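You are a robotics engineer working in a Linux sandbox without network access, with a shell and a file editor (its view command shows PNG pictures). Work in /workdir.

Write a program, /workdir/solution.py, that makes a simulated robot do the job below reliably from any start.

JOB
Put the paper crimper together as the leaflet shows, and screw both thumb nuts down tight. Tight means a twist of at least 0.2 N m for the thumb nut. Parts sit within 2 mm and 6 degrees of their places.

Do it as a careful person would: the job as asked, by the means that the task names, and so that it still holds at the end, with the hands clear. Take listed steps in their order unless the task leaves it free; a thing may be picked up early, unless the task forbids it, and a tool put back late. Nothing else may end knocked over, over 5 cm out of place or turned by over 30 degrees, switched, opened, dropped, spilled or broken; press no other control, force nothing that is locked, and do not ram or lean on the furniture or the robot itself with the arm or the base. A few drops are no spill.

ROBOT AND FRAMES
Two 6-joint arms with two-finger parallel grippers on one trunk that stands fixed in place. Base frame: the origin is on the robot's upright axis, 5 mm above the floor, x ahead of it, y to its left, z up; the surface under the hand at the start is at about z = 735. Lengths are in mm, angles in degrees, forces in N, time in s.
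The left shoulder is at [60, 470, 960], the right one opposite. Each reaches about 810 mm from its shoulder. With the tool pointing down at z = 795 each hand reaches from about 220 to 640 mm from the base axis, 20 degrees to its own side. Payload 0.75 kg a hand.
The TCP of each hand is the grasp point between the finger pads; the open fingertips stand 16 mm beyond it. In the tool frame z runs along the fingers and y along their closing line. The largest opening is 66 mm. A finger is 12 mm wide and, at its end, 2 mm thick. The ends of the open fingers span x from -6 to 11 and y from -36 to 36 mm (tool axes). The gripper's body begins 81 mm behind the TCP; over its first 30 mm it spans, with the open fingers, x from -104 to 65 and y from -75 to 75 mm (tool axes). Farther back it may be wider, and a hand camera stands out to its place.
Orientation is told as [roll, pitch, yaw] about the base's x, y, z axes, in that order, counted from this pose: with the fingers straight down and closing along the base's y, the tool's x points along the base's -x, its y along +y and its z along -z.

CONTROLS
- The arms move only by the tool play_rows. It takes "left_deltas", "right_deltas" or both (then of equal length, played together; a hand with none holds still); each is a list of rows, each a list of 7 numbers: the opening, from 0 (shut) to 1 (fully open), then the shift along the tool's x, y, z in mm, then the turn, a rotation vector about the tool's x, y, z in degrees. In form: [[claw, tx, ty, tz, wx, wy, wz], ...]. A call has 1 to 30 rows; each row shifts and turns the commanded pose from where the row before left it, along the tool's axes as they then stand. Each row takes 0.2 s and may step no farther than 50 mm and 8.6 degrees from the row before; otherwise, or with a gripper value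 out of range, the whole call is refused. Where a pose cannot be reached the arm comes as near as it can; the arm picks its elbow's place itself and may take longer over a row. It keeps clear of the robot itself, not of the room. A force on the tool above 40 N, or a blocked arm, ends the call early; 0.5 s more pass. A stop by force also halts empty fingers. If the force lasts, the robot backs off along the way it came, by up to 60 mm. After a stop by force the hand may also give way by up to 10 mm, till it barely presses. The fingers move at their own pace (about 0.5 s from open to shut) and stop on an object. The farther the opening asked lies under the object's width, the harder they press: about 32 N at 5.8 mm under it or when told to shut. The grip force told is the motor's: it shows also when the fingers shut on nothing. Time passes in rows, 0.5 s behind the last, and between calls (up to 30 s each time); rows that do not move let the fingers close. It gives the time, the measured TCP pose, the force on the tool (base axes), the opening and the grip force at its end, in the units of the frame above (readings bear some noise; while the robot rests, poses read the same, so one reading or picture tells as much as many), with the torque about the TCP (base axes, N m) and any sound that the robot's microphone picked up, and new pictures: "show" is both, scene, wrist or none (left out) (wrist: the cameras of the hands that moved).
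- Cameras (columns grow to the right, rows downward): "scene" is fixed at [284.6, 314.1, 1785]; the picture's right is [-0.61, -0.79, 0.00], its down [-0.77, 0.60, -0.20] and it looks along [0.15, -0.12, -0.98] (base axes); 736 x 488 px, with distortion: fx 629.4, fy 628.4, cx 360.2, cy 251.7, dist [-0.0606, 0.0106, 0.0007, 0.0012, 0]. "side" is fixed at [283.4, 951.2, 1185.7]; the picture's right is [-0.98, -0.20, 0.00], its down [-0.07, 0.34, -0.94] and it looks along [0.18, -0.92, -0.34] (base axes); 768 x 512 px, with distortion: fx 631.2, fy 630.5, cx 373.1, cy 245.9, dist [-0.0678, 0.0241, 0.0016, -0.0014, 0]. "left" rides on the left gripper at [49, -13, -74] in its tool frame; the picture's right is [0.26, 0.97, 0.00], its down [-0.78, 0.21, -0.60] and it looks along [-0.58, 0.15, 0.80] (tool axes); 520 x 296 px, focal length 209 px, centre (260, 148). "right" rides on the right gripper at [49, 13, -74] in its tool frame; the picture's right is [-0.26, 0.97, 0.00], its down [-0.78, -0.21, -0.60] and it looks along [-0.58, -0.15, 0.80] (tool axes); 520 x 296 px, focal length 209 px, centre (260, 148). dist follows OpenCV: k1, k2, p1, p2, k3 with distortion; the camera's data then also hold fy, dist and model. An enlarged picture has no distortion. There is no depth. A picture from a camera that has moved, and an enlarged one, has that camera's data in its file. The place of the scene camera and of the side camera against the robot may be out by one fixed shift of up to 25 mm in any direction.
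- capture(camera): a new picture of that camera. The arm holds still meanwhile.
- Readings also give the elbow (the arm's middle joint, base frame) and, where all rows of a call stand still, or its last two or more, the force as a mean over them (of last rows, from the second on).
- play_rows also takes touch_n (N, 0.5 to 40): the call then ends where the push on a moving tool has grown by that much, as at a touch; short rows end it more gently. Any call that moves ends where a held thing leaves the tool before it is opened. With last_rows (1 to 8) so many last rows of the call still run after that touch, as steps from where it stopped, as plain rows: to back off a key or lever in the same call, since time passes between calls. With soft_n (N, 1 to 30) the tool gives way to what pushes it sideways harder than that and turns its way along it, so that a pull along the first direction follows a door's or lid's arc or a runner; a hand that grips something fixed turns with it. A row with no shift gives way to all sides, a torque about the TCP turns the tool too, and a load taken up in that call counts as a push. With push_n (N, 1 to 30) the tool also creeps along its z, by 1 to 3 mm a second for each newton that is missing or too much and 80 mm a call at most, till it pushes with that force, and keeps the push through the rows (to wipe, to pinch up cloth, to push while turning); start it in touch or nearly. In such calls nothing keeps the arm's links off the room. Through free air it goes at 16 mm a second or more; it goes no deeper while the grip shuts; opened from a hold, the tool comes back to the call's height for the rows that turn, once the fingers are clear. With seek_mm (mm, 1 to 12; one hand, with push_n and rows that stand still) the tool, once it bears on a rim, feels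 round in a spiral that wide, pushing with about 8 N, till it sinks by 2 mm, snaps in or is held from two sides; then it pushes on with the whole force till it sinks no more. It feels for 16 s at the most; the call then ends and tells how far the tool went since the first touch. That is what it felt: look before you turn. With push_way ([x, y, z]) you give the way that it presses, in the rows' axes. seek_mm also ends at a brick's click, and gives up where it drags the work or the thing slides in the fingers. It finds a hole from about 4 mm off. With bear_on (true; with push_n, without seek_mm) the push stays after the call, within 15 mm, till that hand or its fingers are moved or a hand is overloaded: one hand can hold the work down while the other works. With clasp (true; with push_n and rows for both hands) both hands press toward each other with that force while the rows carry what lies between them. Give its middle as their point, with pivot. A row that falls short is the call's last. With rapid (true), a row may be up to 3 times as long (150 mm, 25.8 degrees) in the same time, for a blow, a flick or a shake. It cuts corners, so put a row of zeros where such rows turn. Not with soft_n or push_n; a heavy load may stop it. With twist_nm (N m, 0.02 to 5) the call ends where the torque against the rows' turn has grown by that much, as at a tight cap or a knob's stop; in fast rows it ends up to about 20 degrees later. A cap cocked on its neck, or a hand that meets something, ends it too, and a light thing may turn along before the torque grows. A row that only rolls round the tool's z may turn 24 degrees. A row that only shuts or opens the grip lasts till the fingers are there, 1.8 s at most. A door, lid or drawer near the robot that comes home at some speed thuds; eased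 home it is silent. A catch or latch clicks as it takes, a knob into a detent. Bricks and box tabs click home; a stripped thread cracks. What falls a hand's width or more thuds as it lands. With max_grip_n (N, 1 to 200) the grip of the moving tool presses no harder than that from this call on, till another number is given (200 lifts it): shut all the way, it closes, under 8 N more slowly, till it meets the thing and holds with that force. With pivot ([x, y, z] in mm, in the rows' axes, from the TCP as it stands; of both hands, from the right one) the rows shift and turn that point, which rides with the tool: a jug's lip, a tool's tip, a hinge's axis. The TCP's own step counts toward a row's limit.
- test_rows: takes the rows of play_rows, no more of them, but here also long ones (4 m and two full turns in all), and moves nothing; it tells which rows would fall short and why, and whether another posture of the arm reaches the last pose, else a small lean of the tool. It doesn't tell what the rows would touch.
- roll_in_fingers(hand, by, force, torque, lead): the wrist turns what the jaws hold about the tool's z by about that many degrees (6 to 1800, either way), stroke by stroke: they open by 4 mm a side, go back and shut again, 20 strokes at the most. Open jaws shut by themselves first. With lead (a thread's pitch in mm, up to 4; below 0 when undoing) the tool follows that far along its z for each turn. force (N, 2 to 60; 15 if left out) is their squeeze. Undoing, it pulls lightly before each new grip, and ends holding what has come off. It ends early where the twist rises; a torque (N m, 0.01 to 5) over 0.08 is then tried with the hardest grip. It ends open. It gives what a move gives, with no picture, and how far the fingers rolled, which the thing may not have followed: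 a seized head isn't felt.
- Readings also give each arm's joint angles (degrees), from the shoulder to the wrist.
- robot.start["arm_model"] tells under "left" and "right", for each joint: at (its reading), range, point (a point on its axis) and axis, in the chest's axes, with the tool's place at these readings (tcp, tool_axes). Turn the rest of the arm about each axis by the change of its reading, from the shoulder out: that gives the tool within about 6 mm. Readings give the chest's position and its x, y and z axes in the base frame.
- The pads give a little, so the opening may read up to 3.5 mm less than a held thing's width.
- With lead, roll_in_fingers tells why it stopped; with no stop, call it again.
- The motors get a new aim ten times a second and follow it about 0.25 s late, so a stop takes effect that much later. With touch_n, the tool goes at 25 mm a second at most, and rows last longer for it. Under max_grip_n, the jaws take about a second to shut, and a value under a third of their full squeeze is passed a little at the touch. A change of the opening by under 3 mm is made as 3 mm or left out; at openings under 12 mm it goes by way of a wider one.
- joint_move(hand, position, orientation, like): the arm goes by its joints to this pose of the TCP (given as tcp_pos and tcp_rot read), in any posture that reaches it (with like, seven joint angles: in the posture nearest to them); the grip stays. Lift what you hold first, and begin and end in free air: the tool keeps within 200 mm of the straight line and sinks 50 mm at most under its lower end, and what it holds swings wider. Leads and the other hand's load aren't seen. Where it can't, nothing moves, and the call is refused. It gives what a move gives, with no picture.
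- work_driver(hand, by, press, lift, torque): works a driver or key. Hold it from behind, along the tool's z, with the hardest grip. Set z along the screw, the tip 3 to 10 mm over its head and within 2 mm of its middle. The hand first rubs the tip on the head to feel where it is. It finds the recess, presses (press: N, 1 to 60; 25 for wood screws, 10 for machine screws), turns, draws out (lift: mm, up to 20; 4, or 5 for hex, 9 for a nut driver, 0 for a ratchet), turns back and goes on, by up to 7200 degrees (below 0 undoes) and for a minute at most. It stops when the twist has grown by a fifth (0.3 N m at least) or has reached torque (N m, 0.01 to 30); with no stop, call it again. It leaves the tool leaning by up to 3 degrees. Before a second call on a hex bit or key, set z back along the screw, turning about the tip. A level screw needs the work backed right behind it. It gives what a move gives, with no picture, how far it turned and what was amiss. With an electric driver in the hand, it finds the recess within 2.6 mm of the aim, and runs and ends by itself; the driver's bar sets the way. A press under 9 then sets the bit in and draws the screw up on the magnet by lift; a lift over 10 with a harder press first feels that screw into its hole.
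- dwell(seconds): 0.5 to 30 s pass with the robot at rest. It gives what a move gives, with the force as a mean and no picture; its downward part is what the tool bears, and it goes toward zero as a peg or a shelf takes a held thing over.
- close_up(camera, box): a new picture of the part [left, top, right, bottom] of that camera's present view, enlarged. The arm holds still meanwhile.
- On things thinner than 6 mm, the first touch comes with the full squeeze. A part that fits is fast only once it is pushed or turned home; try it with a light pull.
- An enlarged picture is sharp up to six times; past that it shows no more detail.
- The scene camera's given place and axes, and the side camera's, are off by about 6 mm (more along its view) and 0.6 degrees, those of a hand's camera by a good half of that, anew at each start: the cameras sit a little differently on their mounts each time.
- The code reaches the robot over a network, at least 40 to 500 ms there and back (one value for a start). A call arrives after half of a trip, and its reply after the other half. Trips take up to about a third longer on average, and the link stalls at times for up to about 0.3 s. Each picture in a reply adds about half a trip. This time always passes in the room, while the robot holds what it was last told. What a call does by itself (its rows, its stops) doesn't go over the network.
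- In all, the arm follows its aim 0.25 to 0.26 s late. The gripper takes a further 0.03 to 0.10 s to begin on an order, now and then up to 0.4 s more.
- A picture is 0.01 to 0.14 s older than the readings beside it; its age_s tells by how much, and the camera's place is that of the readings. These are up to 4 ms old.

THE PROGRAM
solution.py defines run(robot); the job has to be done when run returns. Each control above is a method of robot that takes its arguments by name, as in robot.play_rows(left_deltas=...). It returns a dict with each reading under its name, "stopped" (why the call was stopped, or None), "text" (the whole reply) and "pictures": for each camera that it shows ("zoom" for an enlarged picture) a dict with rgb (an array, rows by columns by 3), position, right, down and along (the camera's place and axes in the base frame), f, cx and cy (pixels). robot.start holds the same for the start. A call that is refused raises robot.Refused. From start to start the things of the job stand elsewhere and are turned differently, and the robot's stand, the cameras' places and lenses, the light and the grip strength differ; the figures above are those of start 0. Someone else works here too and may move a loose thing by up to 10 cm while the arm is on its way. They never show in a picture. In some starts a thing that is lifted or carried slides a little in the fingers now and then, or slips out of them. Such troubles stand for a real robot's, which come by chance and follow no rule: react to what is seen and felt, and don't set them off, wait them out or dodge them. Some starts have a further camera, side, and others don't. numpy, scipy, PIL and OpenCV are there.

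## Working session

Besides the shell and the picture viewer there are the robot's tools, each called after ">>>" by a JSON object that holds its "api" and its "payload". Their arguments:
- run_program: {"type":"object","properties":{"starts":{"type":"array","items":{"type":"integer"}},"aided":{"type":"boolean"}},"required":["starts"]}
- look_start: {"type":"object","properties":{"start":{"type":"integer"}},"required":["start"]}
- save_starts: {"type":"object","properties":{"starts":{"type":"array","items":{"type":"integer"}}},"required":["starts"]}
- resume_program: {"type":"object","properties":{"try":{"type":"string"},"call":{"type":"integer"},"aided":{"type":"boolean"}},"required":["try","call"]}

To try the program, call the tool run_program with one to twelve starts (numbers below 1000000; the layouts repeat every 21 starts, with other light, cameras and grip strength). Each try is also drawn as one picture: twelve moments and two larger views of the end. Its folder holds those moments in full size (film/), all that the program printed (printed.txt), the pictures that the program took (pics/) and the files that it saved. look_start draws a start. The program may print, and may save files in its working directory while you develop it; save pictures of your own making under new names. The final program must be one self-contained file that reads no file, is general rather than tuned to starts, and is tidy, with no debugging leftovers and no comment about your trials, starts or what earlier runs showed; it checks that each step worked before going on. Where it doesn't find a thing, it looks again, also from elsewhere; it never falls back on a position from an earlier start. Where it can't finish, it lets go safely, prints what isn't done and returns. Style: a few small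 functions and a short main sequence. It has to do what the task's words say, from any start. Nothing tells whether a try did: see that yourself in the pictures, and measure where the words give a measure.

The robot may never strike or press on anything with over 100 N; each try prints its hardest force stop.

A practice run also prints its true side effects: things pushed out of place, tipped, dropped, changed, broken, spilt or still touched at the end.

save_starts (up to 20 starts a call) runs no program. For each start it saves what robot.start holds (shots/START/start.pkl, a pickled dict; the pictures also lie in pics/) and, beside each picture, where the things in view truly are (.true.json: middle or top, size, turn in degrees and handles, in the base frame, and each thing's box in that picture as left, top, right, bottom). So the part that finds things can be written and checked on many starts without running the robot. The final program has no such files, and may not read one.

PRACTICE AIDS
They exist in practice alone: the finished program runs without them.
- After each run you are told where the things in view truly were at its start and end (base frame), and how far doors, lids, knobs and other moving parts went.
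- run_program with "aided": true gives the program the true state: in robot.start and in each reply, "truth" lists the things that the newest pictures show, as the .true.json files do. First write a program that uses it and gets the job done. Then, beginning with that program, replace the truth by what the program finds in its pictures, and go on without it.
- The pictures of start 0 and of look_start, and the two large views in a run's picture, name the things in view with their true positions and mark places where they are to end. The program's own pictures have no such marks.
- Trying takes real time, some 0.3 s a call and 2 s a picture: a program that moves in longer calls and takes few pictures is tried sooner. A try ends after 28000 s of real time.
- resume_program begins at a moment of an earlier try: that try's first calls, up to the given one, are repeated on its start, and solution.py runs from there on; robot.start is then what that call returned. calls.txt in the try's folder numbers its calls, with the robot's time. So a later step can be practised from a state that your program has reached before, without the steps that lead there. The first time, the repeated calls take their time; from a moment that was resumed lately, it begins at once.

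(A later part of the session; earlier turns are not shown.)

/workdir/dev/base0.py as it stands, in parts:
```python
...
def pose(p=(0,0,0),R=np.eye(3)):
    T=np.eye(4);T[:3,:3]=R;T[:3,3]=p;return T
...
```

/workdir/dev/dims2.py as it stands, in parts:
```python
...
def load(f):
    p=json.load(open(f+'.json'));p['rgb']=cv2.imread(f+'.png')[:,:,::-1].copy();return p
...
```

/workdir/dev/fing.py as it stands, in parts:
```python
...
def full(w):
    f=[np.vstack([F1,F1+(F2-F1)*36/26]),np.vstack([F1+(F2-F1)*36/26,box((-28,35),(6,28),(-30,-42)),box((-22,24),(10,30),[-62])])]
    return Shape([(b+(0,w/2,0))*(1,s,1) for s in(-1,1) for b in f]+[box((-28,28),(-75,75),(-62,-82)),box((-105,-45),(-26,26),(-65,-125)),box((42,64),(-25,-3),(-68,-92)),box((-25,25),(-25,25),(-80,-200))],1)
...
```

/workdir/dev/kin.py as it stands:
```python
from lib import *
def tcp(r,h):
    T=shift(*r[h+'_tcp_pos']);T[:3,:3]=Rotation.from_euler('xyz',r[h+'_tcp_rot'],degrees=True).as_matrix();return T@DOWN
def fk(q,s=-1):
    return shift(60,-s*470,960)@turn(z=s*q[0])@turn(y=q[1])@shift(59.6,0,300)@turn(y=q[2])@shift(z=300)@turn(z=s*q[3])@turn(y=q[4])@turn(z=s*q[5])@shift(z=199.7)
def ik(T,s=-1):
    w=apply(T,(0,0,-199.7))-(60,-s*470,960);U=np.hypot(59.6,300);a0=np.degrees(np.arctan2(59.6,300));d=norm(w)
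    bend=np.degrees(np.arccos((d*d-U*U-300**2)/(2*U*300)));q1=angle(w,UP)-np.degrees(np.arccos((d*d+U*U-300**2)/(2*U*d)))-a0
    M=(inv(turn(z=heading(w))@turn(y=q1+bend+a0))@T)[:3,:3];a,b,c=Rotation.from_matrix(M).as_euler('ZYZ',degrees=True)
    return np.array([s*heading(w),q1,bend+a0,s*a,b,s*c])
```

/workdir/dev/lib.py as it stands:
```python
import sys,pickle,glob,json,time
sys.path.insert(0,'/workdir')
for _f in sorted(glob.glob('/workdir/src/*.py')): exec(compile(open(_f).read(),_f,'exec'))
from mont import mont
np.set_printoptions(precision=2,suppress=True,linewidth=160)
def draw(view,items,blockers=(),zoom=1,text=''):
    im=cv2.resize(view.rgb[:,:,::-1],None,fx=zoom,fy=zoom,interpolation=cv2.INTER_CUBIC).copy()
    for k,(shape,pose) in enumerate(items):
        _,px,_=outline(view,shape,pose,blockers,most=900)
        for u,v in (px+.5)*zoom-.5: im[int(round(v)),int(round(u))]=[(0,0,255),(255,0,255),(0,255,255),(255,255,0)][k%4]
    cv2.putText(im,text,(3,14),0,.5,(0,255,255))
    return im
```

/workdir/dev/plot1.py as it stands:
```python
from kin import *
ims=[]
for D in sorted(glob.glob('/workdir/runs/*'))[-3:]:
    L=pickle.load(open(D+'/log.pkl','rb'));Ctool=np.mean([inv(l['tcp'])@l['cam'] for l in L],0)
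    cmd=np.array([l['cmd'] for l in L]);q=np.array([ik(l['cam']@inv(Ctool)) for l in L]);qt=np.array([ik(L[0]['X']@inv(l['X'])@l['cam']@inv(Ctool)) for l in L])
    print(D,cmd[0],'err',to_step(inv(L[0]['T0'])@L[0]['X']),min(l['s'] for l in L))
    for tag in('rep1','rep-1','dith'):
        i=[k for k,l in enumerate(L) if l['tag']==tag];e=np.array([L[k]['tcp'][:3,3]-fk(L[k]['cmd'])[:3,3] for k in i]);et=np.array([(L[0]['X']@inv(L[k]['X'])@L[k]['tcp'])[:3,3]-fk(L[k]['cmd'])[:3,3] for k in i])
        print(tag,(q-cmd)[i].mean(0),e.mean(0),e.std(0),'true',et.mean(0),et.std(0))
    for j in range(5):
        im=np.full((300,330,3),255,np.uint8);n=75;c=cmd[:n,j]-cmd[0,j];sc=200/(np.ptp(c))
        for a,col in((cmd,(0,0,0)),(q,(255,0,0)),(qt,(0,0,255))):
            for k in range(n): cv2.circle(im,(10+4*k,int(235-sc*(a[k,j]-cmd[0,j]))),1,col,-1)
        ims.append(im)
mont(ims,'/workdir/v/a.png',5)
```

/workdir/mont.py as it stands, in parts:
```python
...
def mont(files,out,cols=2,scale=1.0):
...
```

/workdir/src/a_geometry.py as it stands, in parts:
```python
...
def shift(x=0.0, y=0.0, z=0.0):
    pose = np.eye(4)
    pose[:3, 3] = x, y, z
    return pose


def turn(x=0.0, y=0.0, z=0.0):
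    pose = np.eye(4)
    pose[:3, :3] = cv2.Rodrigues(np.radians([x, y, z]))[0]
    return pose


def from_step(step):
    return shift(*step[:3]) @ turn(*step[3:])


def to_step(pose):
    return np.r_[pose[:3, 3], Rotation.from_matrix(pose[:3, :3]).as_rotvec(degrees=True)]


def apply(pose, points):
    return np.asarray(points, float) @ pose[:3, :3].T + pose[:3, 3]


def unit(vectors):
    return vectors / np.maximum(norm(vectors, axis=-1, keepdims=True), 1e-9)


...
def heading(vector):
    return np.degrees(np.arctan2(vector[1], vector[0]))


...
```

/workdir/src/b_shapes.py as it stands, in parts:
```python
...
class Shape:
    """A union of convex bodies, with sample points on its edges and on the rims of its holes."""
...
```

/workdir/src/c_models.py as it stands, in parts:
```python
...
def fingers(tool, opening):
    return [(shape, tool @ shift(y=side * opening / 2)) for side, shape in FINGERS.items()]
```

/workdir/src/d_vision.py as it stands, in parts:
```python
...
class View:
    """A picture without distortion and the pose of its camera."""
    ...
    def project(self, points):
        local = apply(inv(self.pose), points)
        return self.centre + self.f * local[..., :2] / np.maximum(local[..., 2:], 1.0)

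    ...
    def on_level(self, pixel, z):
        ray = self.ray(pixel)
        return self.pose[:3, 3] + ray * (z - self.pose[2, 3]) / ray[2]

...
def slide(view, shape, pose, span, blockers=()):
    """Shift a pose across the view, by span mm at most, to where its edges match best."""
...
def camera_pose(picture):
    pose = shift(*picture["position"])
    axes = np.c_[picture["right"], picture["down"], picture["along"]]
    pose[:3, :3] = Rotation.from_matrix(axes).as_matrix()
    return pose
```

>>> {"api": "run_program", "payload": {"starts": [0,3,11], "aided": true}}

```text
start 0: the program ran to its end; ended at 148 s after 201 calls; force stops 0; side effects: none; picture: runs/008_start0/film.png
truly, at the start (base frame, mm): crimper frame middle [562.0, 288.0, 794.0], turned -94.0 degrees; drive roller middle [565.0, 66.0, 767.0], turned 87.0 degrees; upper roller middle [500.0, 76.0, 767.0], turned -84.0 degrees; bearing block middle [497.0, -111.0, 751.0], turned -7.0 degrees; bearing block middle [472.0, -69.0, 751.0], turned -72.0 degrees; top plate middle [432.0, 70.0, 759.0], turned -90.0 degrees; thumb nut middle [315.0, 104.0, 743.0], turned -107.0 degrees; thumb nut middle [344.0, -187.0, 743.0], turned -148.0 degrees; crimper parts board middle [506.0, 6.0, 755.0], turned -90.0 degrees; crimper leaflet middle [793.0, 250.0, 868.0], turned -97.0 degrees
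truly, at the end (base frame, mm): crimper frame middle [562.0, 288.0, 794.0], turned -94.0 degrees; drive roller middle [565.0, 66.0, 767.0], turned 87.0 degrees; upper roller middle [500.0, 76.0, 767.0], turned -84.0 degrees; bearing block middle [497.0, -111.0, 751.0], turned -7.0 degrees; bearing block middle [472.0, -69.0, 751.0], turned -72.0 degrees; top plate middle [432.0, 70.0, 759.0], turned -90.0 degrees; thumb nut middle [315.0, 104.0, 743.0], turned -107.0 degrees; thumb nut middle [344.0, -187.0, 743.0], turned -148.0 degrees; crimper leaflet middle [793.0, 250.0, 868.0], turned -97.0 degrees; crimper parts board middle [506.0, 6.0, 755.0], turned -90.0 degrees

start 3: the program ran to its end; ended at 157 s after 201 calls; force stops 0; side effects: none; picture: runs/008_start3/film.png
truly, at the start (base frame, mm): crimper frame middle [489.0, 314.0, 802.0], turned -77.0 degrees; drive roller middle [544.0, 117.0, 775.0], turned 102.0 degrees; upper roller middle [478.0, 115.0, 775.0], turned -86.0 degrees; bearing block middle [591.0, 119.0, 760.0], turned -178.0 degrees; bearing block middle [561.0, -156.0, 752.0], turned -40.0 degrees; top plate middle [412.0, 97.0, 767.0], turned -79.0 degrees; thumb nut middle [439.0, -158.0, 751.0], turned 33.0 degrees; thumb nut middle [567.0, 22.0, 759.0], turned -113.0 degrees; crimper parts board middle [496.0, 47.0, 763.0], turned -79.0 degrees
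truly, at the end (base frame, mm): crimper frame middle [489.0, 314.0, 802.0], turned -77.0 degrees; drive roller middle [544.0, 117.0, 775.0], turned 102.0 degrees; upper roller middle [478.0, 115.0, 775.0], turned -86.0 degrees; bearing block middle [591.0, 119.0, 760.0], turned -178.0 degrees; bearing block middle [561.0, -156.0, 752.0], turned -40.0 degrees; top plate middle [412.0, 97.0, 767.0], turned -79.0 degrees; thumb nut middle [439.0, -158.0, 751.0], turned 33.0 degrees; thumb nut middle [567.0, 22.0, 759.0], turned -113.0 degrees; crimper leaflet middle [745.0, 332.0, 876.0], turned -89.0 degrees; crimper parts board middle [496.0, 47.0, 763.0], turned -79.0 degrees

start 11: the program ran to its end; ended at 172 s after 201 calls; force stops 0; side effects: none; picture: runs/008_start11/film.png
truly, at the start (base frame, mm): crimper frame middle [495.0, 152.0, 802.0], turned -100.0 degrees; drive roller middle [553.0, -32.0, 775.0], turned 93.0 degrees; upper roller middle [487.0, -25.0, 775.0], turned -86.0 degrees; bearing block middle [331.0, -281.0, 751.0], turned 177.0 degrees; bearing block middle [579.0, -155.0, 759.0], turned -170.0 degrees; top plate middle [420.0, -35.0, 767.0], turned -86.0 degrees; thumb nut middle [474.0, -160.0, 759.0], turned 97.0 degrees; thumb nut middle [555.0, -211.0, 759.0], turned -56.0 degrees; crimper parts board middle [497.0, -95.0, 762.0], turned -86.0 degrees
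truly, at the end (base frame, mm): crimper frame middle [495.0, 152.0, 802.0], turned -100.0 degrees; drive roller middle [553.0, -32.0, 775.0], turned 93.0 degrees; upper roller middle [487.0, -25.0, 775.0], turned -86.0 degrees; bearing block middle [331.0, -281.0, 751.0], turned 177.0 degrees; bearing block middle [579.0, -155.0, 759.0], turned -170.0 degrees; top plate middle [420.0, -35.0, 767.0], turned -86.0 degrees; thumb nut middle [474.0, -160.0, 759.0], turned 97.0 degrees; thumb nut middle [555.0, -211.0, 759.0], turned -56.0 degrees; crimper leaflet middle [758.0, 168.0, 875.0], turned -87.0 degrees; crimper parts board middle [497.0, -95.0, 762.0], turned -86.0 degrees
```

```bash
cd /workdir/dev; ls -ld --time-style=full-iso ../runs/*/solution.py ../runs/*/log.pkl | tail -14 | cut -c28-; python3 plot1.py
```

```text
  1237 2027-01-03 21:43:58.131536187 +0000 ../runs/003_start0/solution.py
  2187 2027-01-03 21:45:14.909162582 +0000 ../runs/004_start0/solution.py
248058 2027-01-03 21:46:45.217953161 +0000 ../runs/005_start0/log.pkl
  2211 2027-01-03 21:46:04.817951457 +0000 ../runs/005_start0/solution.py
872584 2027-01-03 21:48:27.057957456 +0000 ../runs/006_start0/log.pkl
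  2294 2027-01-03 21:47:37.812982985 +0000 ../runs/006_start0/solution.py
593533 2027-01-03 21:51:14.585964522 +0000 ../runs/007_start0/log.pkl
  3063 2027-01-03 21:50:33.005845923 +0000 ../runs/007_start0/solution.py
 63590 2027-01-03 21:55:44.612413551 +0000 ../runs/008_start0/log.pkl
  1639 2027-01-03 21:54:07.688812416 +0000 ../runs/008_start0/solution.py
 63590 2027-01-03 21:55:52.828086997 +0000 ../runs/008_start11/log.pkl
  1639 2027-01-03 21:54:07.351208704 +0000 ../runs/008_start11/solution.py
 63590 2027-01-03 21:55:46.357751709 +0000 ../runs/008_start3/log.pkl
  1639 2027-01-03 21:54:06.947405515 +0000 ../runs/008_start3/solution.py
/workdir/runs/008_start0 [20.49 36.27 64.86 -0.   78.87 20.49] err [-2.38  2.34 -2.22  1.34  0.84 -0.49] 0.7322094418786365
rep1 [-0.12  0.43 -0.13 -0.12 -0.12 -0.11] [ 1.23  1.18 -3.23] [0.61 0.54 0.77] true [ 1.18  1.11 -3.2 ] [0.56 0.58 0.84]
rep-1 [0.08 2.39 0.55 0.21 0.32 0.08] [ -6.37   0.83 -24.13] [0.46 0.45 1.14] true [ -5.67   0.98 -24.08] [0.4 0.4 1.1]
dith [-0.01  1.9   0.08  0.04  0.29 -0.22] [ -3.19   1.14 -17.6 ] [1.09 0.67 2.25] true [ -2.74   1.28 -17.6 ] [1.04 0.79 2.29]
/workdir/runs/008_start11 [37.13 37.57 61.01  0.   81.42 37.13] err [ 6.06  7.92  0.82  1.72 -0.43 -0.37] 0.6970781464937085
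rep1 [-0.21  0.81  0.15 -0.01 -0.17 -0.25] [ 0.82  2.02 -7.87] [0.3  0.57 1.78] true [ 0.88  2.02 -7.68] [0.31 0.62 1.81]
rep-1 [0.13 2.36 0.02 0.14 0.49 0.08] [ -4.4    1.2  -21.83] [0.46 0.96 0.5 ] true [ -3.88   1.   -21.55] [0.48 0.95 0.5 ]
dith [-0.06  2.21  0.08 -0.02  0.16  0.01] [ -2.     2.41 -20.54] [0.51 0.46 1.3 ] true [ -1.53   2.25 -20.22] [0.51 0.47 1.38]
/workdir/runs/008_start3 [20.65 20.49 89.69 -0.   69.82 20.65] err [  4.19 -15.84   5.7   -3.14  -1.96   2.96] 0.7305135350815258
rep1 [-0.07  0.24  0.09 -0.13 -0.2  -0.07] [ 0.52  0.9  -2.22] [0.68 0.5  0.85] true [ 0.7   0.8  -2.11] [0.7  0.55 0.79]
rep-1 [ 0.21  2.42  0.61 -0.02  0.16  0.15] [ -6.42   0.82 -21.53] [0.5  0.58 0.91] true [ -7.29  -0.04 -21.55] [0.6  0.59 0.97]
dith [ 0.15  1.71  0.48 -0.13 -0.08  0.17] [ -3.75   0.54 -15.36] [0.85 0.72 0.7 ] true [ -4.23  -0.23 -15.25] [0.88 0.81 0.74]
```

View /workdir/v/a.png

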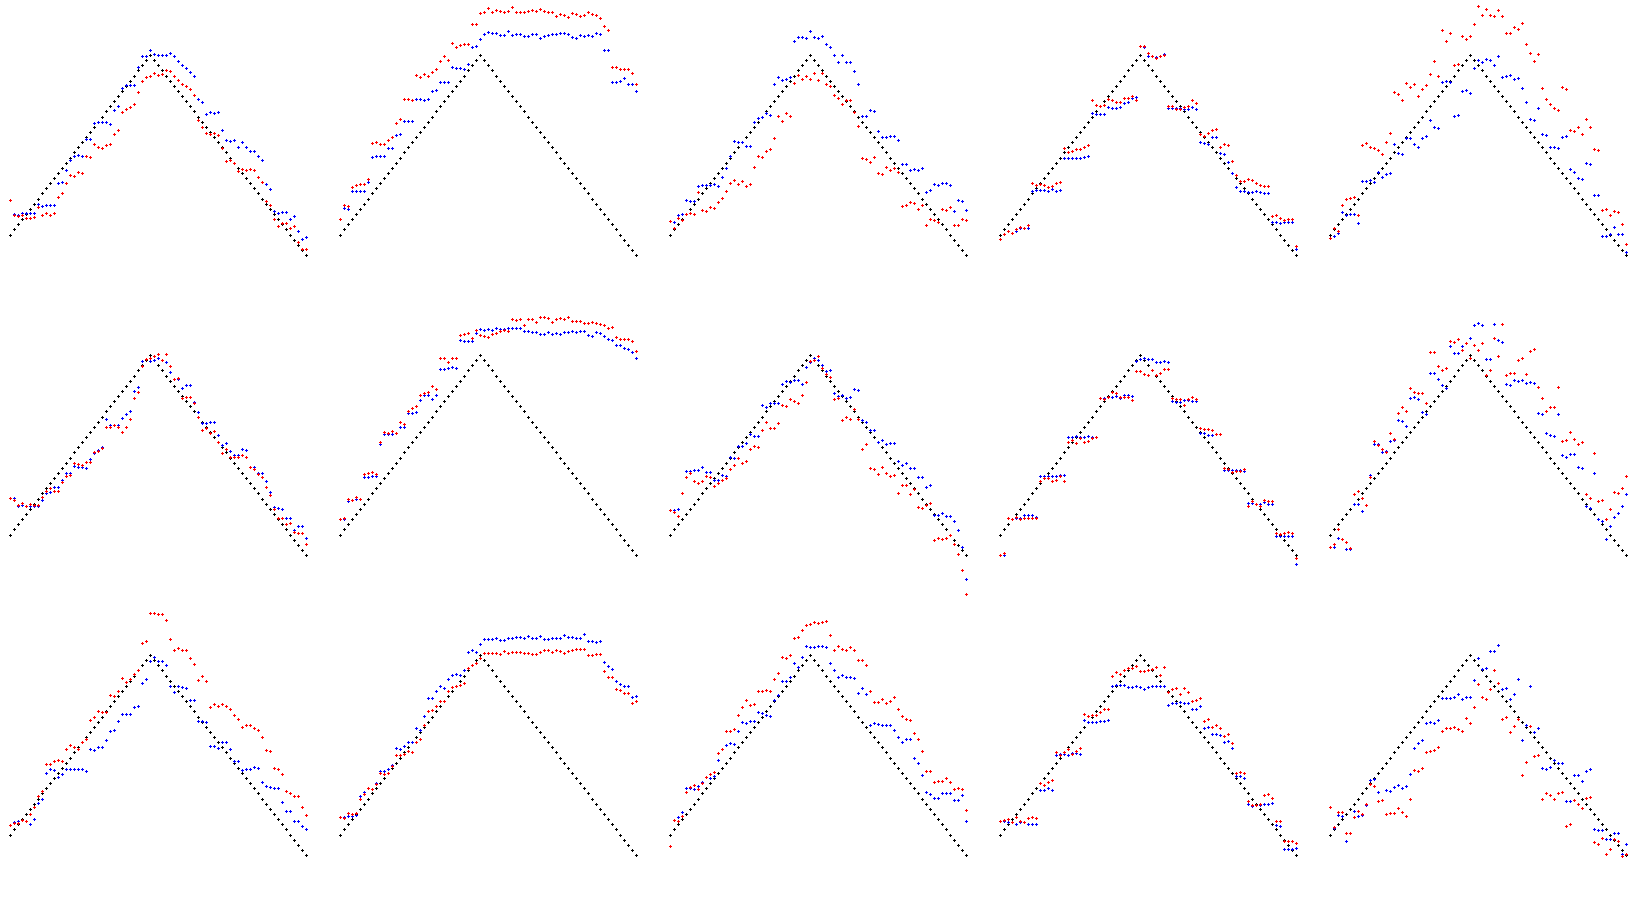

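```bash
cd /workdir
cat > solution.py <<'E'
import sys; sys.path.insert(0,'/workdir/dev')
from kin import *
def run(robot):
    log=[];fr=robot.start['truth'][0];assert fr['name']=='crimper frame'
    T0=shift(fr['centre'][0],fr['centre'][1],fr['foot_top_z'][0])@turn(z=fr['yaw']);C=np.array(fr['centre'])
    rng=np.random.default_rng(int(C[0]));lag=[];fing=[]
    for h,s in(('right',1),('left',-1)): robot.joint_move(hand=h,position=[300,-s*450,980],orientation=[0,0,0])
    for h,s in(('right',1),('left',-1)):
        st={'T':shift(300,-s*450,980)@DOWN};home=st['q']=ik(st['T'],s)
        def go(q,claw=1.):
            n=int(abs(q-st['q']).sum()/7+abs(q-st['q'])[:3].max()/8)+2;rows=[];d=q-st['q']
            for t in np.linspace(0,1,n+1)[1:]:
                T=fk(st['q']+d*t,s);rows.append([claw,*map(float,to_step(inv(st['T'])@T))]);st['T']=T
            for i in range(0,n,30):
                r=robot.play_rows(**{h+'_deltas':rows[i:i+30]});assert 'out of reach' not in r['text'] and not r['stopped'],r['text']
            st['q']=q;lag.append((s,q,ik(tcp(r,h),s),d));return r
        for c in(1.,.6):
            r=go(home,c);r=go(home,c);fing.append((h,tcp(r,h),r[h+'_width'],robot.close_up(camera=h,box=[150,50,370,176])['pictures']['zoom']))
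        k=0
        while k<14:
            p=np.array([rng.uniform(280,560),rng.uniform(-250,400),rng.uniform(915,960)])
            T=shift(*p)@turn(z=heading(C-p)+rng.uniform(-25,25))@turn(x=rng.uniform(-20,20),y=rng.uniform(-40,10))@DOWN
            if norm(apply(T,(0,0,-199.7))-(60,-s*470,960))>585: continue
            q=ik(T,s);Cm=T@inv(tcp(robot.start,h))@camera_pose(robot.start['pictures'][h]);l=apply(inv(Cm),C);u=np.array([260,148])+209*l[:2]/l[2]
            if not(25<q[4]<115 and abs(q[3])<70 and abs(q[5])<150 and l[2]>0 and l[2]<400 and 190<u[0]<330 and 50<u[1]<130): continue
            k+=1;dq=rng.choice([-1,1],6)*np.array([1,3.5,3,2,2,2]);dq[2]=-abs(dq[2])*np.sign(dq[1]) if k%2 else dq[2]
            go(q-dq);r=go(q);w=100*209/l[2]
            pc=robot.close_up(camera=h,box=[int(max(0,u[0]-1.3*w)),int(max(0,u[1]-.8*w)),int(min(520,u[0]+1.3*w)),int(min(296,u[1]+.8*w))])['pictures']['zoom']
            log.append(dict(s=s,tcp=tcp(r,h),pic=pc,T0=T0,dq=dq))
        go(home)
    pickle.dump((log,lag,fing),open('log.pkl','wb'))
E
```

```text
(no output)
```

>>> {"api": "run_program", "payload": {"starts": [3,11,26,29], "aided": true}}

```text
start 3: the program ran to its end; ended at 268 s after 114 calls; force stops 0; side effects: none; picture: runs/009_start3/film.png
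truly, at the start (base frame, mm): crimper frame middle [489.0, 314.0, 802.0], turned -77.0 degrees; drive roller middle [544.0, 117.0, 775.0], turned 102.0 degrees; upper roller middle [478.0, 115.0, 775.0], turned -86.0 degrees; bearing block middle [591.0, 119.0, 760.0], turned -178.0 degrees; bearing block middle [561.0, -156.0, 752.0], turned -40.0 degrees; top plate middle [412.0, 97.0, 767.0], turned -79.0 degrees; thumb nut middle [439.0, -158.0, 751.0], turned 33.0 degrees; thumb nut middle [567.0, 22.0, 759.0], turned -113.0 degrees; crimper parts board middle [496.0, 47.0, 763.0], turned -79.0 degrees
truly, at the end (base frame, mm): crimper frame middle [489.0, 314.0, 802.0], turned -77.0 degrees; drive roller middle [544.0, 117.0, 775.0], turned 102.0 degrees; upper roller middle [478.0, 115.0, 775.0], turned -86.0 degrees; bearing block middle [591.0, 119.0, 760.0], turned -178.0 degrees; bearing block middle [561.0, -156.0, 752.0], turned -40.0 degrees; top plate middle [412.0, 97.0, 767.0], turned -79.0 degrees; thumb nut middle [439.0, -158.0, 751.0], turned 33.0 degrees; thumb nut middle [567.0, 22.0, 759.0], turned -113.0 degrees

start 11: the program ran to its end; ended at 312 s after 120 calls; force stops 0; side effects: none; picture: runs/009_start11/film.png
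truly, at the start (base frame, mm): crimper frame middle [495.0, 152.0, 802.0], turned -100.0 degrees; drive roller middle [553.0, -32.0, 775.0], turned 93.0 degrees; upper roller middle [487.0, -25.0, 775.0], turned -86.0 degrees; bearing block middle [331.0, -281.0, 751.0], turned 177.0 degrees; bearing block middle [579.0, -155.0, 759.0], turned -170.0 degrees; top plate middle [420.0, -35.0, 767.0], turned -86.0 degrees; thumb nut middle [474.0, -160.0, 759.0], turned 97.0 degrees; thumb nut middle [555.0, -211.0, 759.0], turned -56.0 degrees; crimper parts board middle [497.0, -95.0, 762.0], turned -86.0 degrees
truly, at the end (base frame, mm): crimper frame middle [495.0, 152.0, 802.0], turned -100.0 degrees; drive roller middle [553.0, -32.0, 775.0], turned 93.0 degrees; upper roller middle [487.0, -25.0, 775.0], turned -86.0 degrees; bearing block middle [331.0, -281.0, 751.0], turned 177.0 degrees; bearing block middle [579.0, -155.0, 759.0], turned -170.0 degrees; top plate middle [420.0, -35.0, 767.0], turned -86.0 degrees; thumb nut middle [474.0, -160.0, 759.0], turned 97.0 degrees; thumb nut middle [555.0, -211.0, 759.0], turned -56.0 degrees

start 26: the program ran to its end; ended at 287 s after 115 calls; force stops 0; side effects: none; picture: runs/009_start26/film.png
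truly, at the start (base frame, mm): crimper frame middle [455.0, 253.0, 801.0], turned -67.0 degrees; drive roller middle [562.0, 43.0, 774.0], turned 98.0 degrees; upper roller middle [496.0, 43.0, 774.0], turned -78.0 degrees; bearing block middle [509.0, -235.0, 750.0], turned 153.0 degrees; bearing block middle [302.0, -220.0, 750.0], turned -154.0 degrees; top plate middle [430.0, 28.0, 766.0], turned -81.0 degrees; thumb nut middle [565.0, -117.0, 758.0], turned 110.0 degrees; thumb nut middle [502.0, -94.0, 758.0], turned -179.0 degrees; crimper parts board middle [512.0, -25.0, 761.0], turned -81.0 degrees
truly, at the end (base frame, mm): crimper frame middle [455.0, 253.0, 801.0], turned -67.0 degrees; drive roller middle [562.0, 43.0, 774.0], turned 98.0 degrees; upper roller middle [496.0, 43.0, 774.0], turned -78.0 degrees; bearing block middle [509.0, -235.0, 750.0], turned 153.0 degrees; bearing block middle [302.0, -220.0, 750.0], turned -154.0 degrees; top plate middle [430.0, 28.0, 766.0], turned -81.0 degrees; thumb nut middle [565.0, -117.0, 758.0], turned 110.0 degrees; thumb nut middle [502.0, -94.0, 758.0], turned -179.0 degrees

start 29: the program ran to its end; ended at 253 s after 111 calls; force stops 0; side effects: none; picture: runs/009_start29/film.png
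truly, at the start (base frame, mm): crimper frame middle [556.0, 181.0, 801.0], turned -57.0 degrees; drive roller middle [612.0, -57.0, 774.0], turned 92.0 degrees; upper roller middle [547.0, -51.0, 774.0], turned -90.0 degrees; bearing block middle [394.0, -17.0, 750.0], turned -83.0 degrees; bearing block middle [690.0, -182.0, 752.0], turned 94.0 degrees; top plate middle [479.0, -61.0, 766.0], turned -86.0 degrees; thumb nut middle [569.0, -176.0, 758.0], turned 120.0 degrees; thumb nut middle [265.0, -90.0, 750.0], turned 34.0 degrees; crimper parts board middle [557.0, -120.0, 761.0], turned -86.0 degrees
truly, at the end (base frame, mm): crimper frame middle [556.0, 181.0, 801.0], turned -57.0 degrees; drive roller middle [612.0, -57.0, 774.0], turned 92.0 degrees; upper roller middle [547.0, -51.0, 774.0], turned -90.0 degrees; bearing block middle [394.0, -17.0, 750.0], turned -83.0 degrees; bearing block middle [690.0, -182.0, 752.0], turned 94.0 degrees; top plate middle [479.0, -61.0, 766.0], turned -86.0 degrees; thumb nut middle [569.0, -176.0, 758.0], turned 120.0 degrees; thumb nut middle [265.0, -90.0, 750.0], turned 34.0 degrees
```

```bash
cd /workdir/dev; cat > cal.py <<'E'
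from kin import *
TIPS=lambda w:Shape([FINGERS[s].bodies[0]+(0,s*w/2,0) for s in(-1,1)],.5)
LAG=[]
for D in sorted(glob.glob('/workdir/runs/009*')):
    try: log,lag,fing=pickle.load(open(D+'/log.pkl','rb'))
    except: continue
    LAG+=[(D,)+l for l in lag]
    for h,s in(('right',1),('left',-1)):
        Es=[]
        for hh,T,w,pc in fing:
            if hh==h:
                v=View(pc,inv(T)@camera_pose(pc));S=TIPS(w);X,sc=fit([v],S,slide(v,S,np.eye(4),8),reaches=(20,12,8,5,3,2,2),slack=(5,5,5,.1,.1,.1));Es.append(inv(X));print(D[-8:],h,'eye',to_step(X),round(sc,2))
        E=Es[-1];obs=[]
        for l in log:
            if l['s']!=s: continue
            v=View(l['pic'],l['tcp']@E@inv(l['tcp'])@camera_pose(l['pic']));b=fingers(l['tcp'],66)
            X,sc=fit([v],FRAME,slide(v,FRAME,l['T0'],45,b),b,reaches=(20,20,12,12,8,5,3,2,2))
            if sc>.6: obs.append((ik(l['tcp'],s),inv(l['tcp'])@X,l['dq']))
        T0=log[0]['T0']
        def model(x,q,dq):
            T=fk(q,s);r=np.hypot(*(T[:2,3]-(60,-s*470)))/500;el=np.sin(np.radians(q[1]+q[2]))
            return fk(q+x[:6]+x[12]*r*np.eye(6)[1]+x[13]*el*np.eye(6)[2]+x[14:20]*np.sign(dq),s)@from_step(x[6:12])
        for name,idx in(('none',[]),('joints',range(6)),('mount',range(6,12)),('j+mount',range(12)),('all',range(20))):
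            idx=list(idx)
            def res(y):
                x=np.zeros(20);x[idx]=y[4:];F=T0@shift(*y[:3])@turn(z=y[3])
                return np.r_[np.concatenate([to_step(inv(model(x,q,dq))@F@inv(X))*(1,1,1,3,3,3) for q,X,dq in obs]),y[:4]*3,y[4:]*.1]
            r=least_squares(res,np.zeros(4+len(idx)));e=r.fun[:6*len(obs)].reshape(-1,6)
            print('  ',len(obs),name,np.sqrt((e[:,:3]**2).sum(1).mean()).round(1),np.sqrt((e[:,3:]**2).sum(1).mean()/9).round(2),r.x[4:].round(1) if name in('j+mount','all') else '')
pickle.dump(LAG,open('/workdir/v/lag.pkl','wb'))
E
python3 cal.py
```

```text
_start11 right eye [ 7.96 -1.64 -1.96 -0.   -0.   -0.01] 0.69
_start11 right eye [ 7.66 -1.68 -1.92 -0.02  0.    0.02] 0.55
   14 none 3.9 2.16 
   14 joints 1.4 0.21 
   14 mount 3.7 1.69 
   14 j+mount 1.2 0.19 [-0.9  0.  -0.3  2.1  1.4 -1.   1.  -0.7 -0.1  0.1  0.2 -1. ]
   14 all 1.1 0.2 [-0.9  0.1  1.3  2.1  1.5 -1.   1.  -0.8 -0.3  0.1  0.1 -1.   0.  -1.8  0.   0.   0.   0.  -0.  -0. ]
_start11 left eye [-2.89 -0.1  -0.71 -0.01 -0.    0.01] 0.66
_start11 left eye [-3.09 -0.04 -0.93 -0.01  0.    0.01] 0.63
   14 none 3.4 1.85 
   14 joints 1.4 0.42 
   14 mount 2.9 1.65 
   14 j+mount 1.2 0.26 [-0.5  0.4 -0.7 -0.   1.9 -0.  -0.3  0.2  0.7  0.4  0.3  0. ]
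   14 all 0.8 0.23 [-0.5  0.5  3.   0.1  2.  -0.1 -0.7  0.3  0.4  0.4  0.2  0.1  0.  -4.2  0.  -0.  -0.  -0.   0.   0. ]
_start26 right eye [-4.08  2.31 -1.23 -0.   -0.    0.  ] 0.53
_start26 right eye [-4.14  2.39 -1.22 -0.   -0.    0.  ] 0.5
   14 none 4.2 1.75 
   14 joints 2.4 0.43 
   14 mount 3.6 1.04 
   14 j+mount 1.9 0.45 [-0.8 -0.2  0.5  2.1  0.3 -0.5 -1.1 -1.2  0.1  0.7  0.2 -0.5]
   14 all 1.6 0.48 [-0.7 -0.   3.1  1.9  0.5 -0.4 -1.  -1.  -0.9  0.5  0.1 -0.4  0.1 -3.1  0.   0.   0.1 -0.   0.1 -0. ]
_start26 left eye [ 4.01 -0.98 -2.87 -0.   -0.    0.01] 0.71
_start26 left eye [ 3.72 -0.83 -2.72 -0.01 -0.    0.01] 0.62
   14 none 4.4 2.98 
   14 joints 1.8 0.33 
   14 mount 3.7 2.61 
   14 j+mount 1.7 0.23 [-0.8 -0.5  0.7  2.8 -1.2 -0.2  0.   0.2 -1.3 -0.   0.3  0.2]
   14 all 1.6 0.24 [-0.8 -1.   0.2  2.7 -1.1 -0.2  0.1  0.1 -0.7 -0.   0.3  0.2  0.5  0.6 -0.   0.   0.  -0.   0.  -0. ]
_start29 right eye [ 2.63 -1.69 -2.02  0.02  0.   -0.01] 0.64
_start29 right eye [ 2.55 -1.77 -1.97  0.   -0.   -0.  ] 0.6
   14 none 5.1 4.08 
   14 joints 2.8 0.55 
   14 mount 3.7 1.9 
   14 j+mount 2.2 0.33 [-0.6 -1.2  1.   2.3 -1.9  0.8  3.4  3.1  0.9 -0.3 -0.2  0.8]
   14 all 1.9 0.37 [-0.5 -0.4 -2.7  2.2 -2.1  0.8  3.3  2.8  1.3 -0.4 -0.2  0.8 -0.9  4.3 -0.   0.   0.  -0.1  0.1 -0. ]
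_start29 left eye [-0.82 -7.39  0.23  0.   -0.    0.  ] 0.58
_start29 left eye [-2.23 -4.97  2.75  0.   -0.01 -0.  ] 0.55
   14 none 3.4 2.77 
   14 joints 2.4 0.47 
   14 mount 3.5 2.24 
   14 j+mount 1.6 0.26 [-0.6  0.8 -1.3  0.4  2.9  0.3  1.1 -0.2 -3.8 -0.1  0.1 -0.3]
   14 all 1.1 0.24 [-0.6  1.3  1.1  0.6  3.1  0.2  1.  -0.2 -4.2 -0.2  0.1 -0.2 -0.3 -2.9 -0.   0.  -0.   0.  -0.1  0.1]
9_start3 right eye [-1.8  -0.8   0.86  0.01 -0.   -0.01] 0.7
9_start3 right eye [-1.44 -1.05  0.78 -0.01  0.    0.01] 0.6
   14 none 3.0 1.19 
   14 joints 2.3 0.32 
   14 mount 2.4 0.25 
   14 j+mount 2.2 0.22 [ 0.1 -0.2  0.   0.3 -0.2 -0.8  1.6 -0.9 -1.5 -0.2 -0.1 -0.8]
   14 all 2.1 0.22 [ 0.1  0.7 -0.   0.3 -0.2 -0.8  1.5 -0.9 -1.8 -0.2 -0.1 -0.8 -0.6  0.  -0.  -0.   0.   0.  -0.  -0. ]
9_start3 left eye [ 3.41  0.33  1.12  0.   -0.    0.  ] 0.39
9_start3 left eye [ 3.93 -0.98  0.02  0.   -0.    0.  ] 0.41
   14 none 6.3 3.94 
   14 joints 2.4 0.62 
   14 mount 4.1 2.57 
   14 j+mount 1.4 0.32 [ 1.7  0.   0.6 -3.5 -1.8 -0.1 -1.1  2.1  3.7 -0.  -0.6  0.1]
   14 all 1.3 0.31 [ 1.7 -0.4 -0.4 -3.5 -1.8 -0.  -0.7  1.9  4.2 -0.1 -0.5  0.   0.3  1.2 -0.  -0.  -0.   0.  -0.   0. ]
```

```bash
cd /workdir
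cd dev; cat > lag.py <<'E'
from kin import *
L=pickle.load(open('/workdir/v/lag.pkl','rb'));ims=[]
keys=sorted({(l[0],l[1]) for l in L})
for j in range(6):
    im=np.full((300,400,3),255,np.uint8)
    for y in range(-2,4): cv2.line(im,(0,180-50*y),(400,180-50*y),(200,200,200) if y else (0,0,0))
    for D,s,c,q,d in L:
        if abs(d[j])<(3 if j in(1,2) else .9): continue
        r=np.hypot(*(apply(fk(q,s),(0,0,-199.7))[:2]-(60,-s*470)))
        cv2.circle(im,(int(r-220),int(180-50*(q-c)[j])),2,(255,0,0) if d[j]>0 else (0,0,255),-1 if s<0 else 1)
    ims.append(im)
for D in('009_start29','009_start3'):
    log,lag,fing=pickle.load(open(f'/workdir/runs/{D}/log.pkl','rb'));ims.append(cv2.resize(fing[3][3]['rgb'][:,:,::-1],(400,228)))
ims.append(cv2.resize(fing[1][3]['rgb'][:,:,::-1],(400,228)))
mont(ims,'/workdir/v/a.png',3)
E
python3 lag.py
```

```text
(no output)
```

View /workdir/v/a.png

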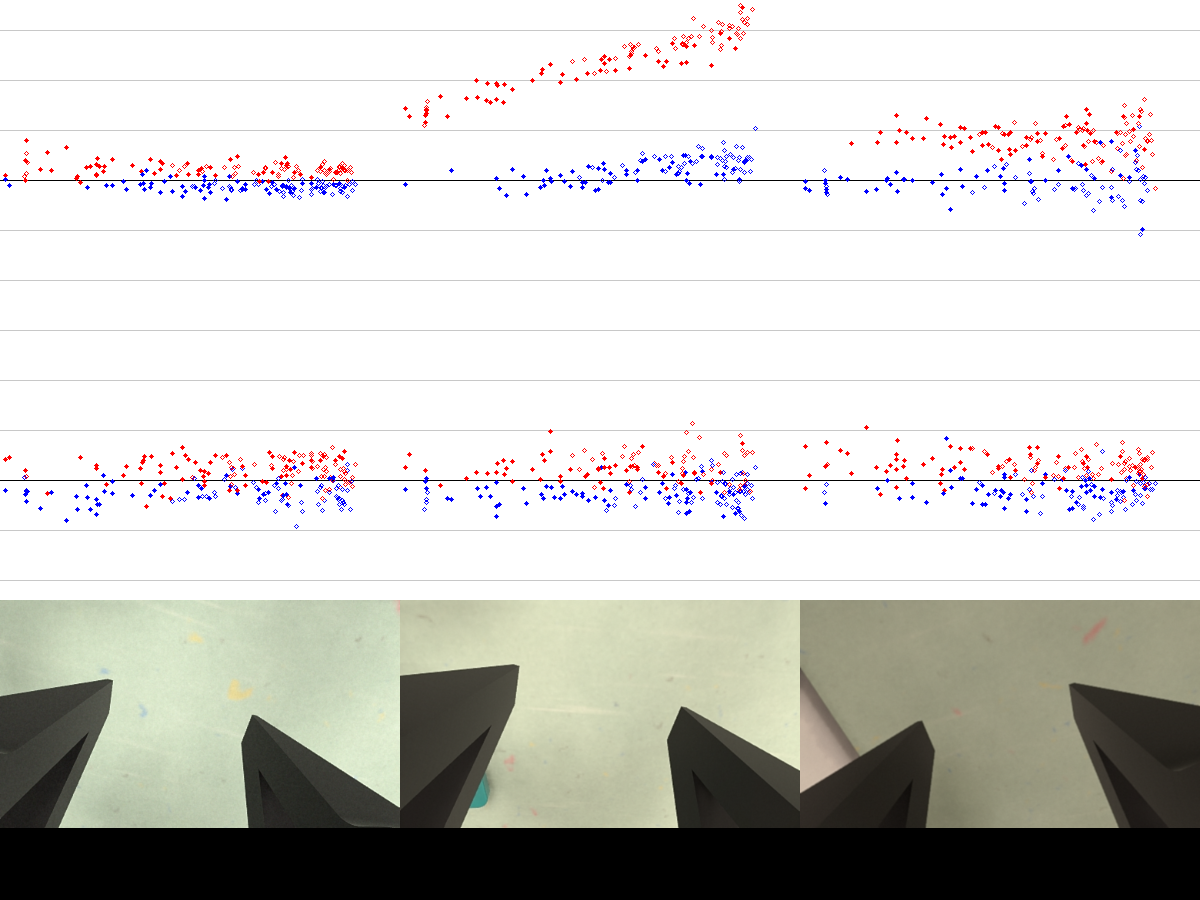

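```bash
cd /workdir
cd dev; cat > col.py <<'E'
from kin import *
def truth(s):
    T={}
    for f in glob.glob(f'/workdir/shots/{s}/pics/*.true.json'):
        for t in json.load(open(f))['things']: T[(t['name'],tuple(t['centre']))]=t
    return list(T.values())
def top(p,z):
    K=np.array([[p['f'],0,p['cx']],[0,p['fy'],p['cy']],[0,0,1]]);K2=K.copy();K2[1,1]=p['f']
    v=View({**p,'rgb':cv2.undistort(p['rgb'],K,np.array(p['dist']),None,K2)},camera_pose(p))
    X,Y=np.meshgrid(np.arange(800,150,-2.),np.arange(480,-460,-2.),indexing='ij')
    return cv2.remap(v.rgb,v.project(np.dstack([X,Y,X*0+z])).astype(np.float32),None,cv2.INTER_LINEAR)
if __name__=='__main__':
    ims=[]
    for s in range(20):
        d=pickle.load(open(f'/workdir/shots/{s}/start.pkl','rb'));t=top(d['pictures']['scene'],750)
        l=np.log(t+8.);g=(l[...,1]>l[...,2]+.03)&(l[...,1]>l[...,0]-.05)&(t[...,1]>70);m=np.median(l[g],0);l-=m
        H=np.histogram2d((l[...,2]-l[...,1]).ravel(),(l[...,0]-l[...,1]).ravel(),100,[[-1.4,.6],[-1,1.5]])[0]
        print(s,(np.exp(m)-8).round(),end=' ')
        if s in(0,6,8,12,13,15):
            h=cv2.resize(cv2.applyColorMap((np.log1p(H)*35).clip(0,255).astype(np.uint8),cv2.COLORMAP_INFERNO),(300,325),interpolation=0)
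            for a in(-.5,0,.5,1): cv2.line(h,(int((a+1)*120),0),(int((a+1)*120),325),(90,90,90))
            for a in(-1,-.5,0): cv2.line(h,(0,int((a+1.4)*162.5)),(300,int((a+1.4)*162.5)),(90,90,90))
            ims.append(np.hstack([(np.exp(l)*(130,145,120)).clip(0,255).astype(np.uint8)[:,:,::-1],h]))
    mont(ims,'/workdir/v/a.png',2)
    L=pickle.load(open('/workdir/runs/006_start0/log.pkl','rb'))
    def tri(a):
        A=np.zeros((3,3));b=np.zeros(3)
        for v,px in a: r=unit(v.ray(np.array(px,float)));M=np.eye(3)-np.outer(r,r);A+=M;b+=M@v.pose[:3,3]
        return np.linalg.solve(A,b)
    sc=View(L[38]['pic'],shift(12,-24,-6)@camera_pose(L[38]['pic']));sd=View(L[43]['pic'],shift(12,-3,-14)@camera_pose(L[43]['pic']))
    for z in(735,790,833): print('\nped',z,sc.on_level(np.array([736,178]),z),sc.on_level(np.array([345,486]),z),sd.on_level(np.array([547,163]),z),sd.on_level(np.array([620,510]),z))
E
python3 col.py
```

```text
0 [140. 135. 104.] 1 [169. 173. 145.] 2 [138. 150. 126.] 3 [129. 134. 112.] 4 [130. 140. 126.] 5 [134. 143. 126.] 6 [119. 121. 108.] 7 [142. 147. 122.] 8 [122. 136. 118.] 9 [129. 132. 107.] 10 [116. 119.  96.] 11 [155. 152. 128.] 12 [ 79. 119.  97.] 13 [133. 138. 119.] 14 [116. 121. 103.] 15 [127. 131. 113.] 16 [125. 134. 111.] 17 [130. 135. 113.] 18 [133. 136. 111.] 19 [120. 127. 105.] 
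ped 735 [ 162.17 -430.95  735.  ] [177.38 412.3  735.  ] [  140.98 -1070.69   735.  ] [160.06 440.34 735.  ]

ped 790 [ 169.25 -392.96  790.  ] [183.66 405.86 790.  ] [ 160.43 -816.42  790.  ] [177.11 504.3  790.  ]

ped 833 [ 174.79 -363.27  833.  ] [188.57 400.83 833.  ] [ 175.63 -617.63  833.  ] [190.43 554.31 833.  ]
```

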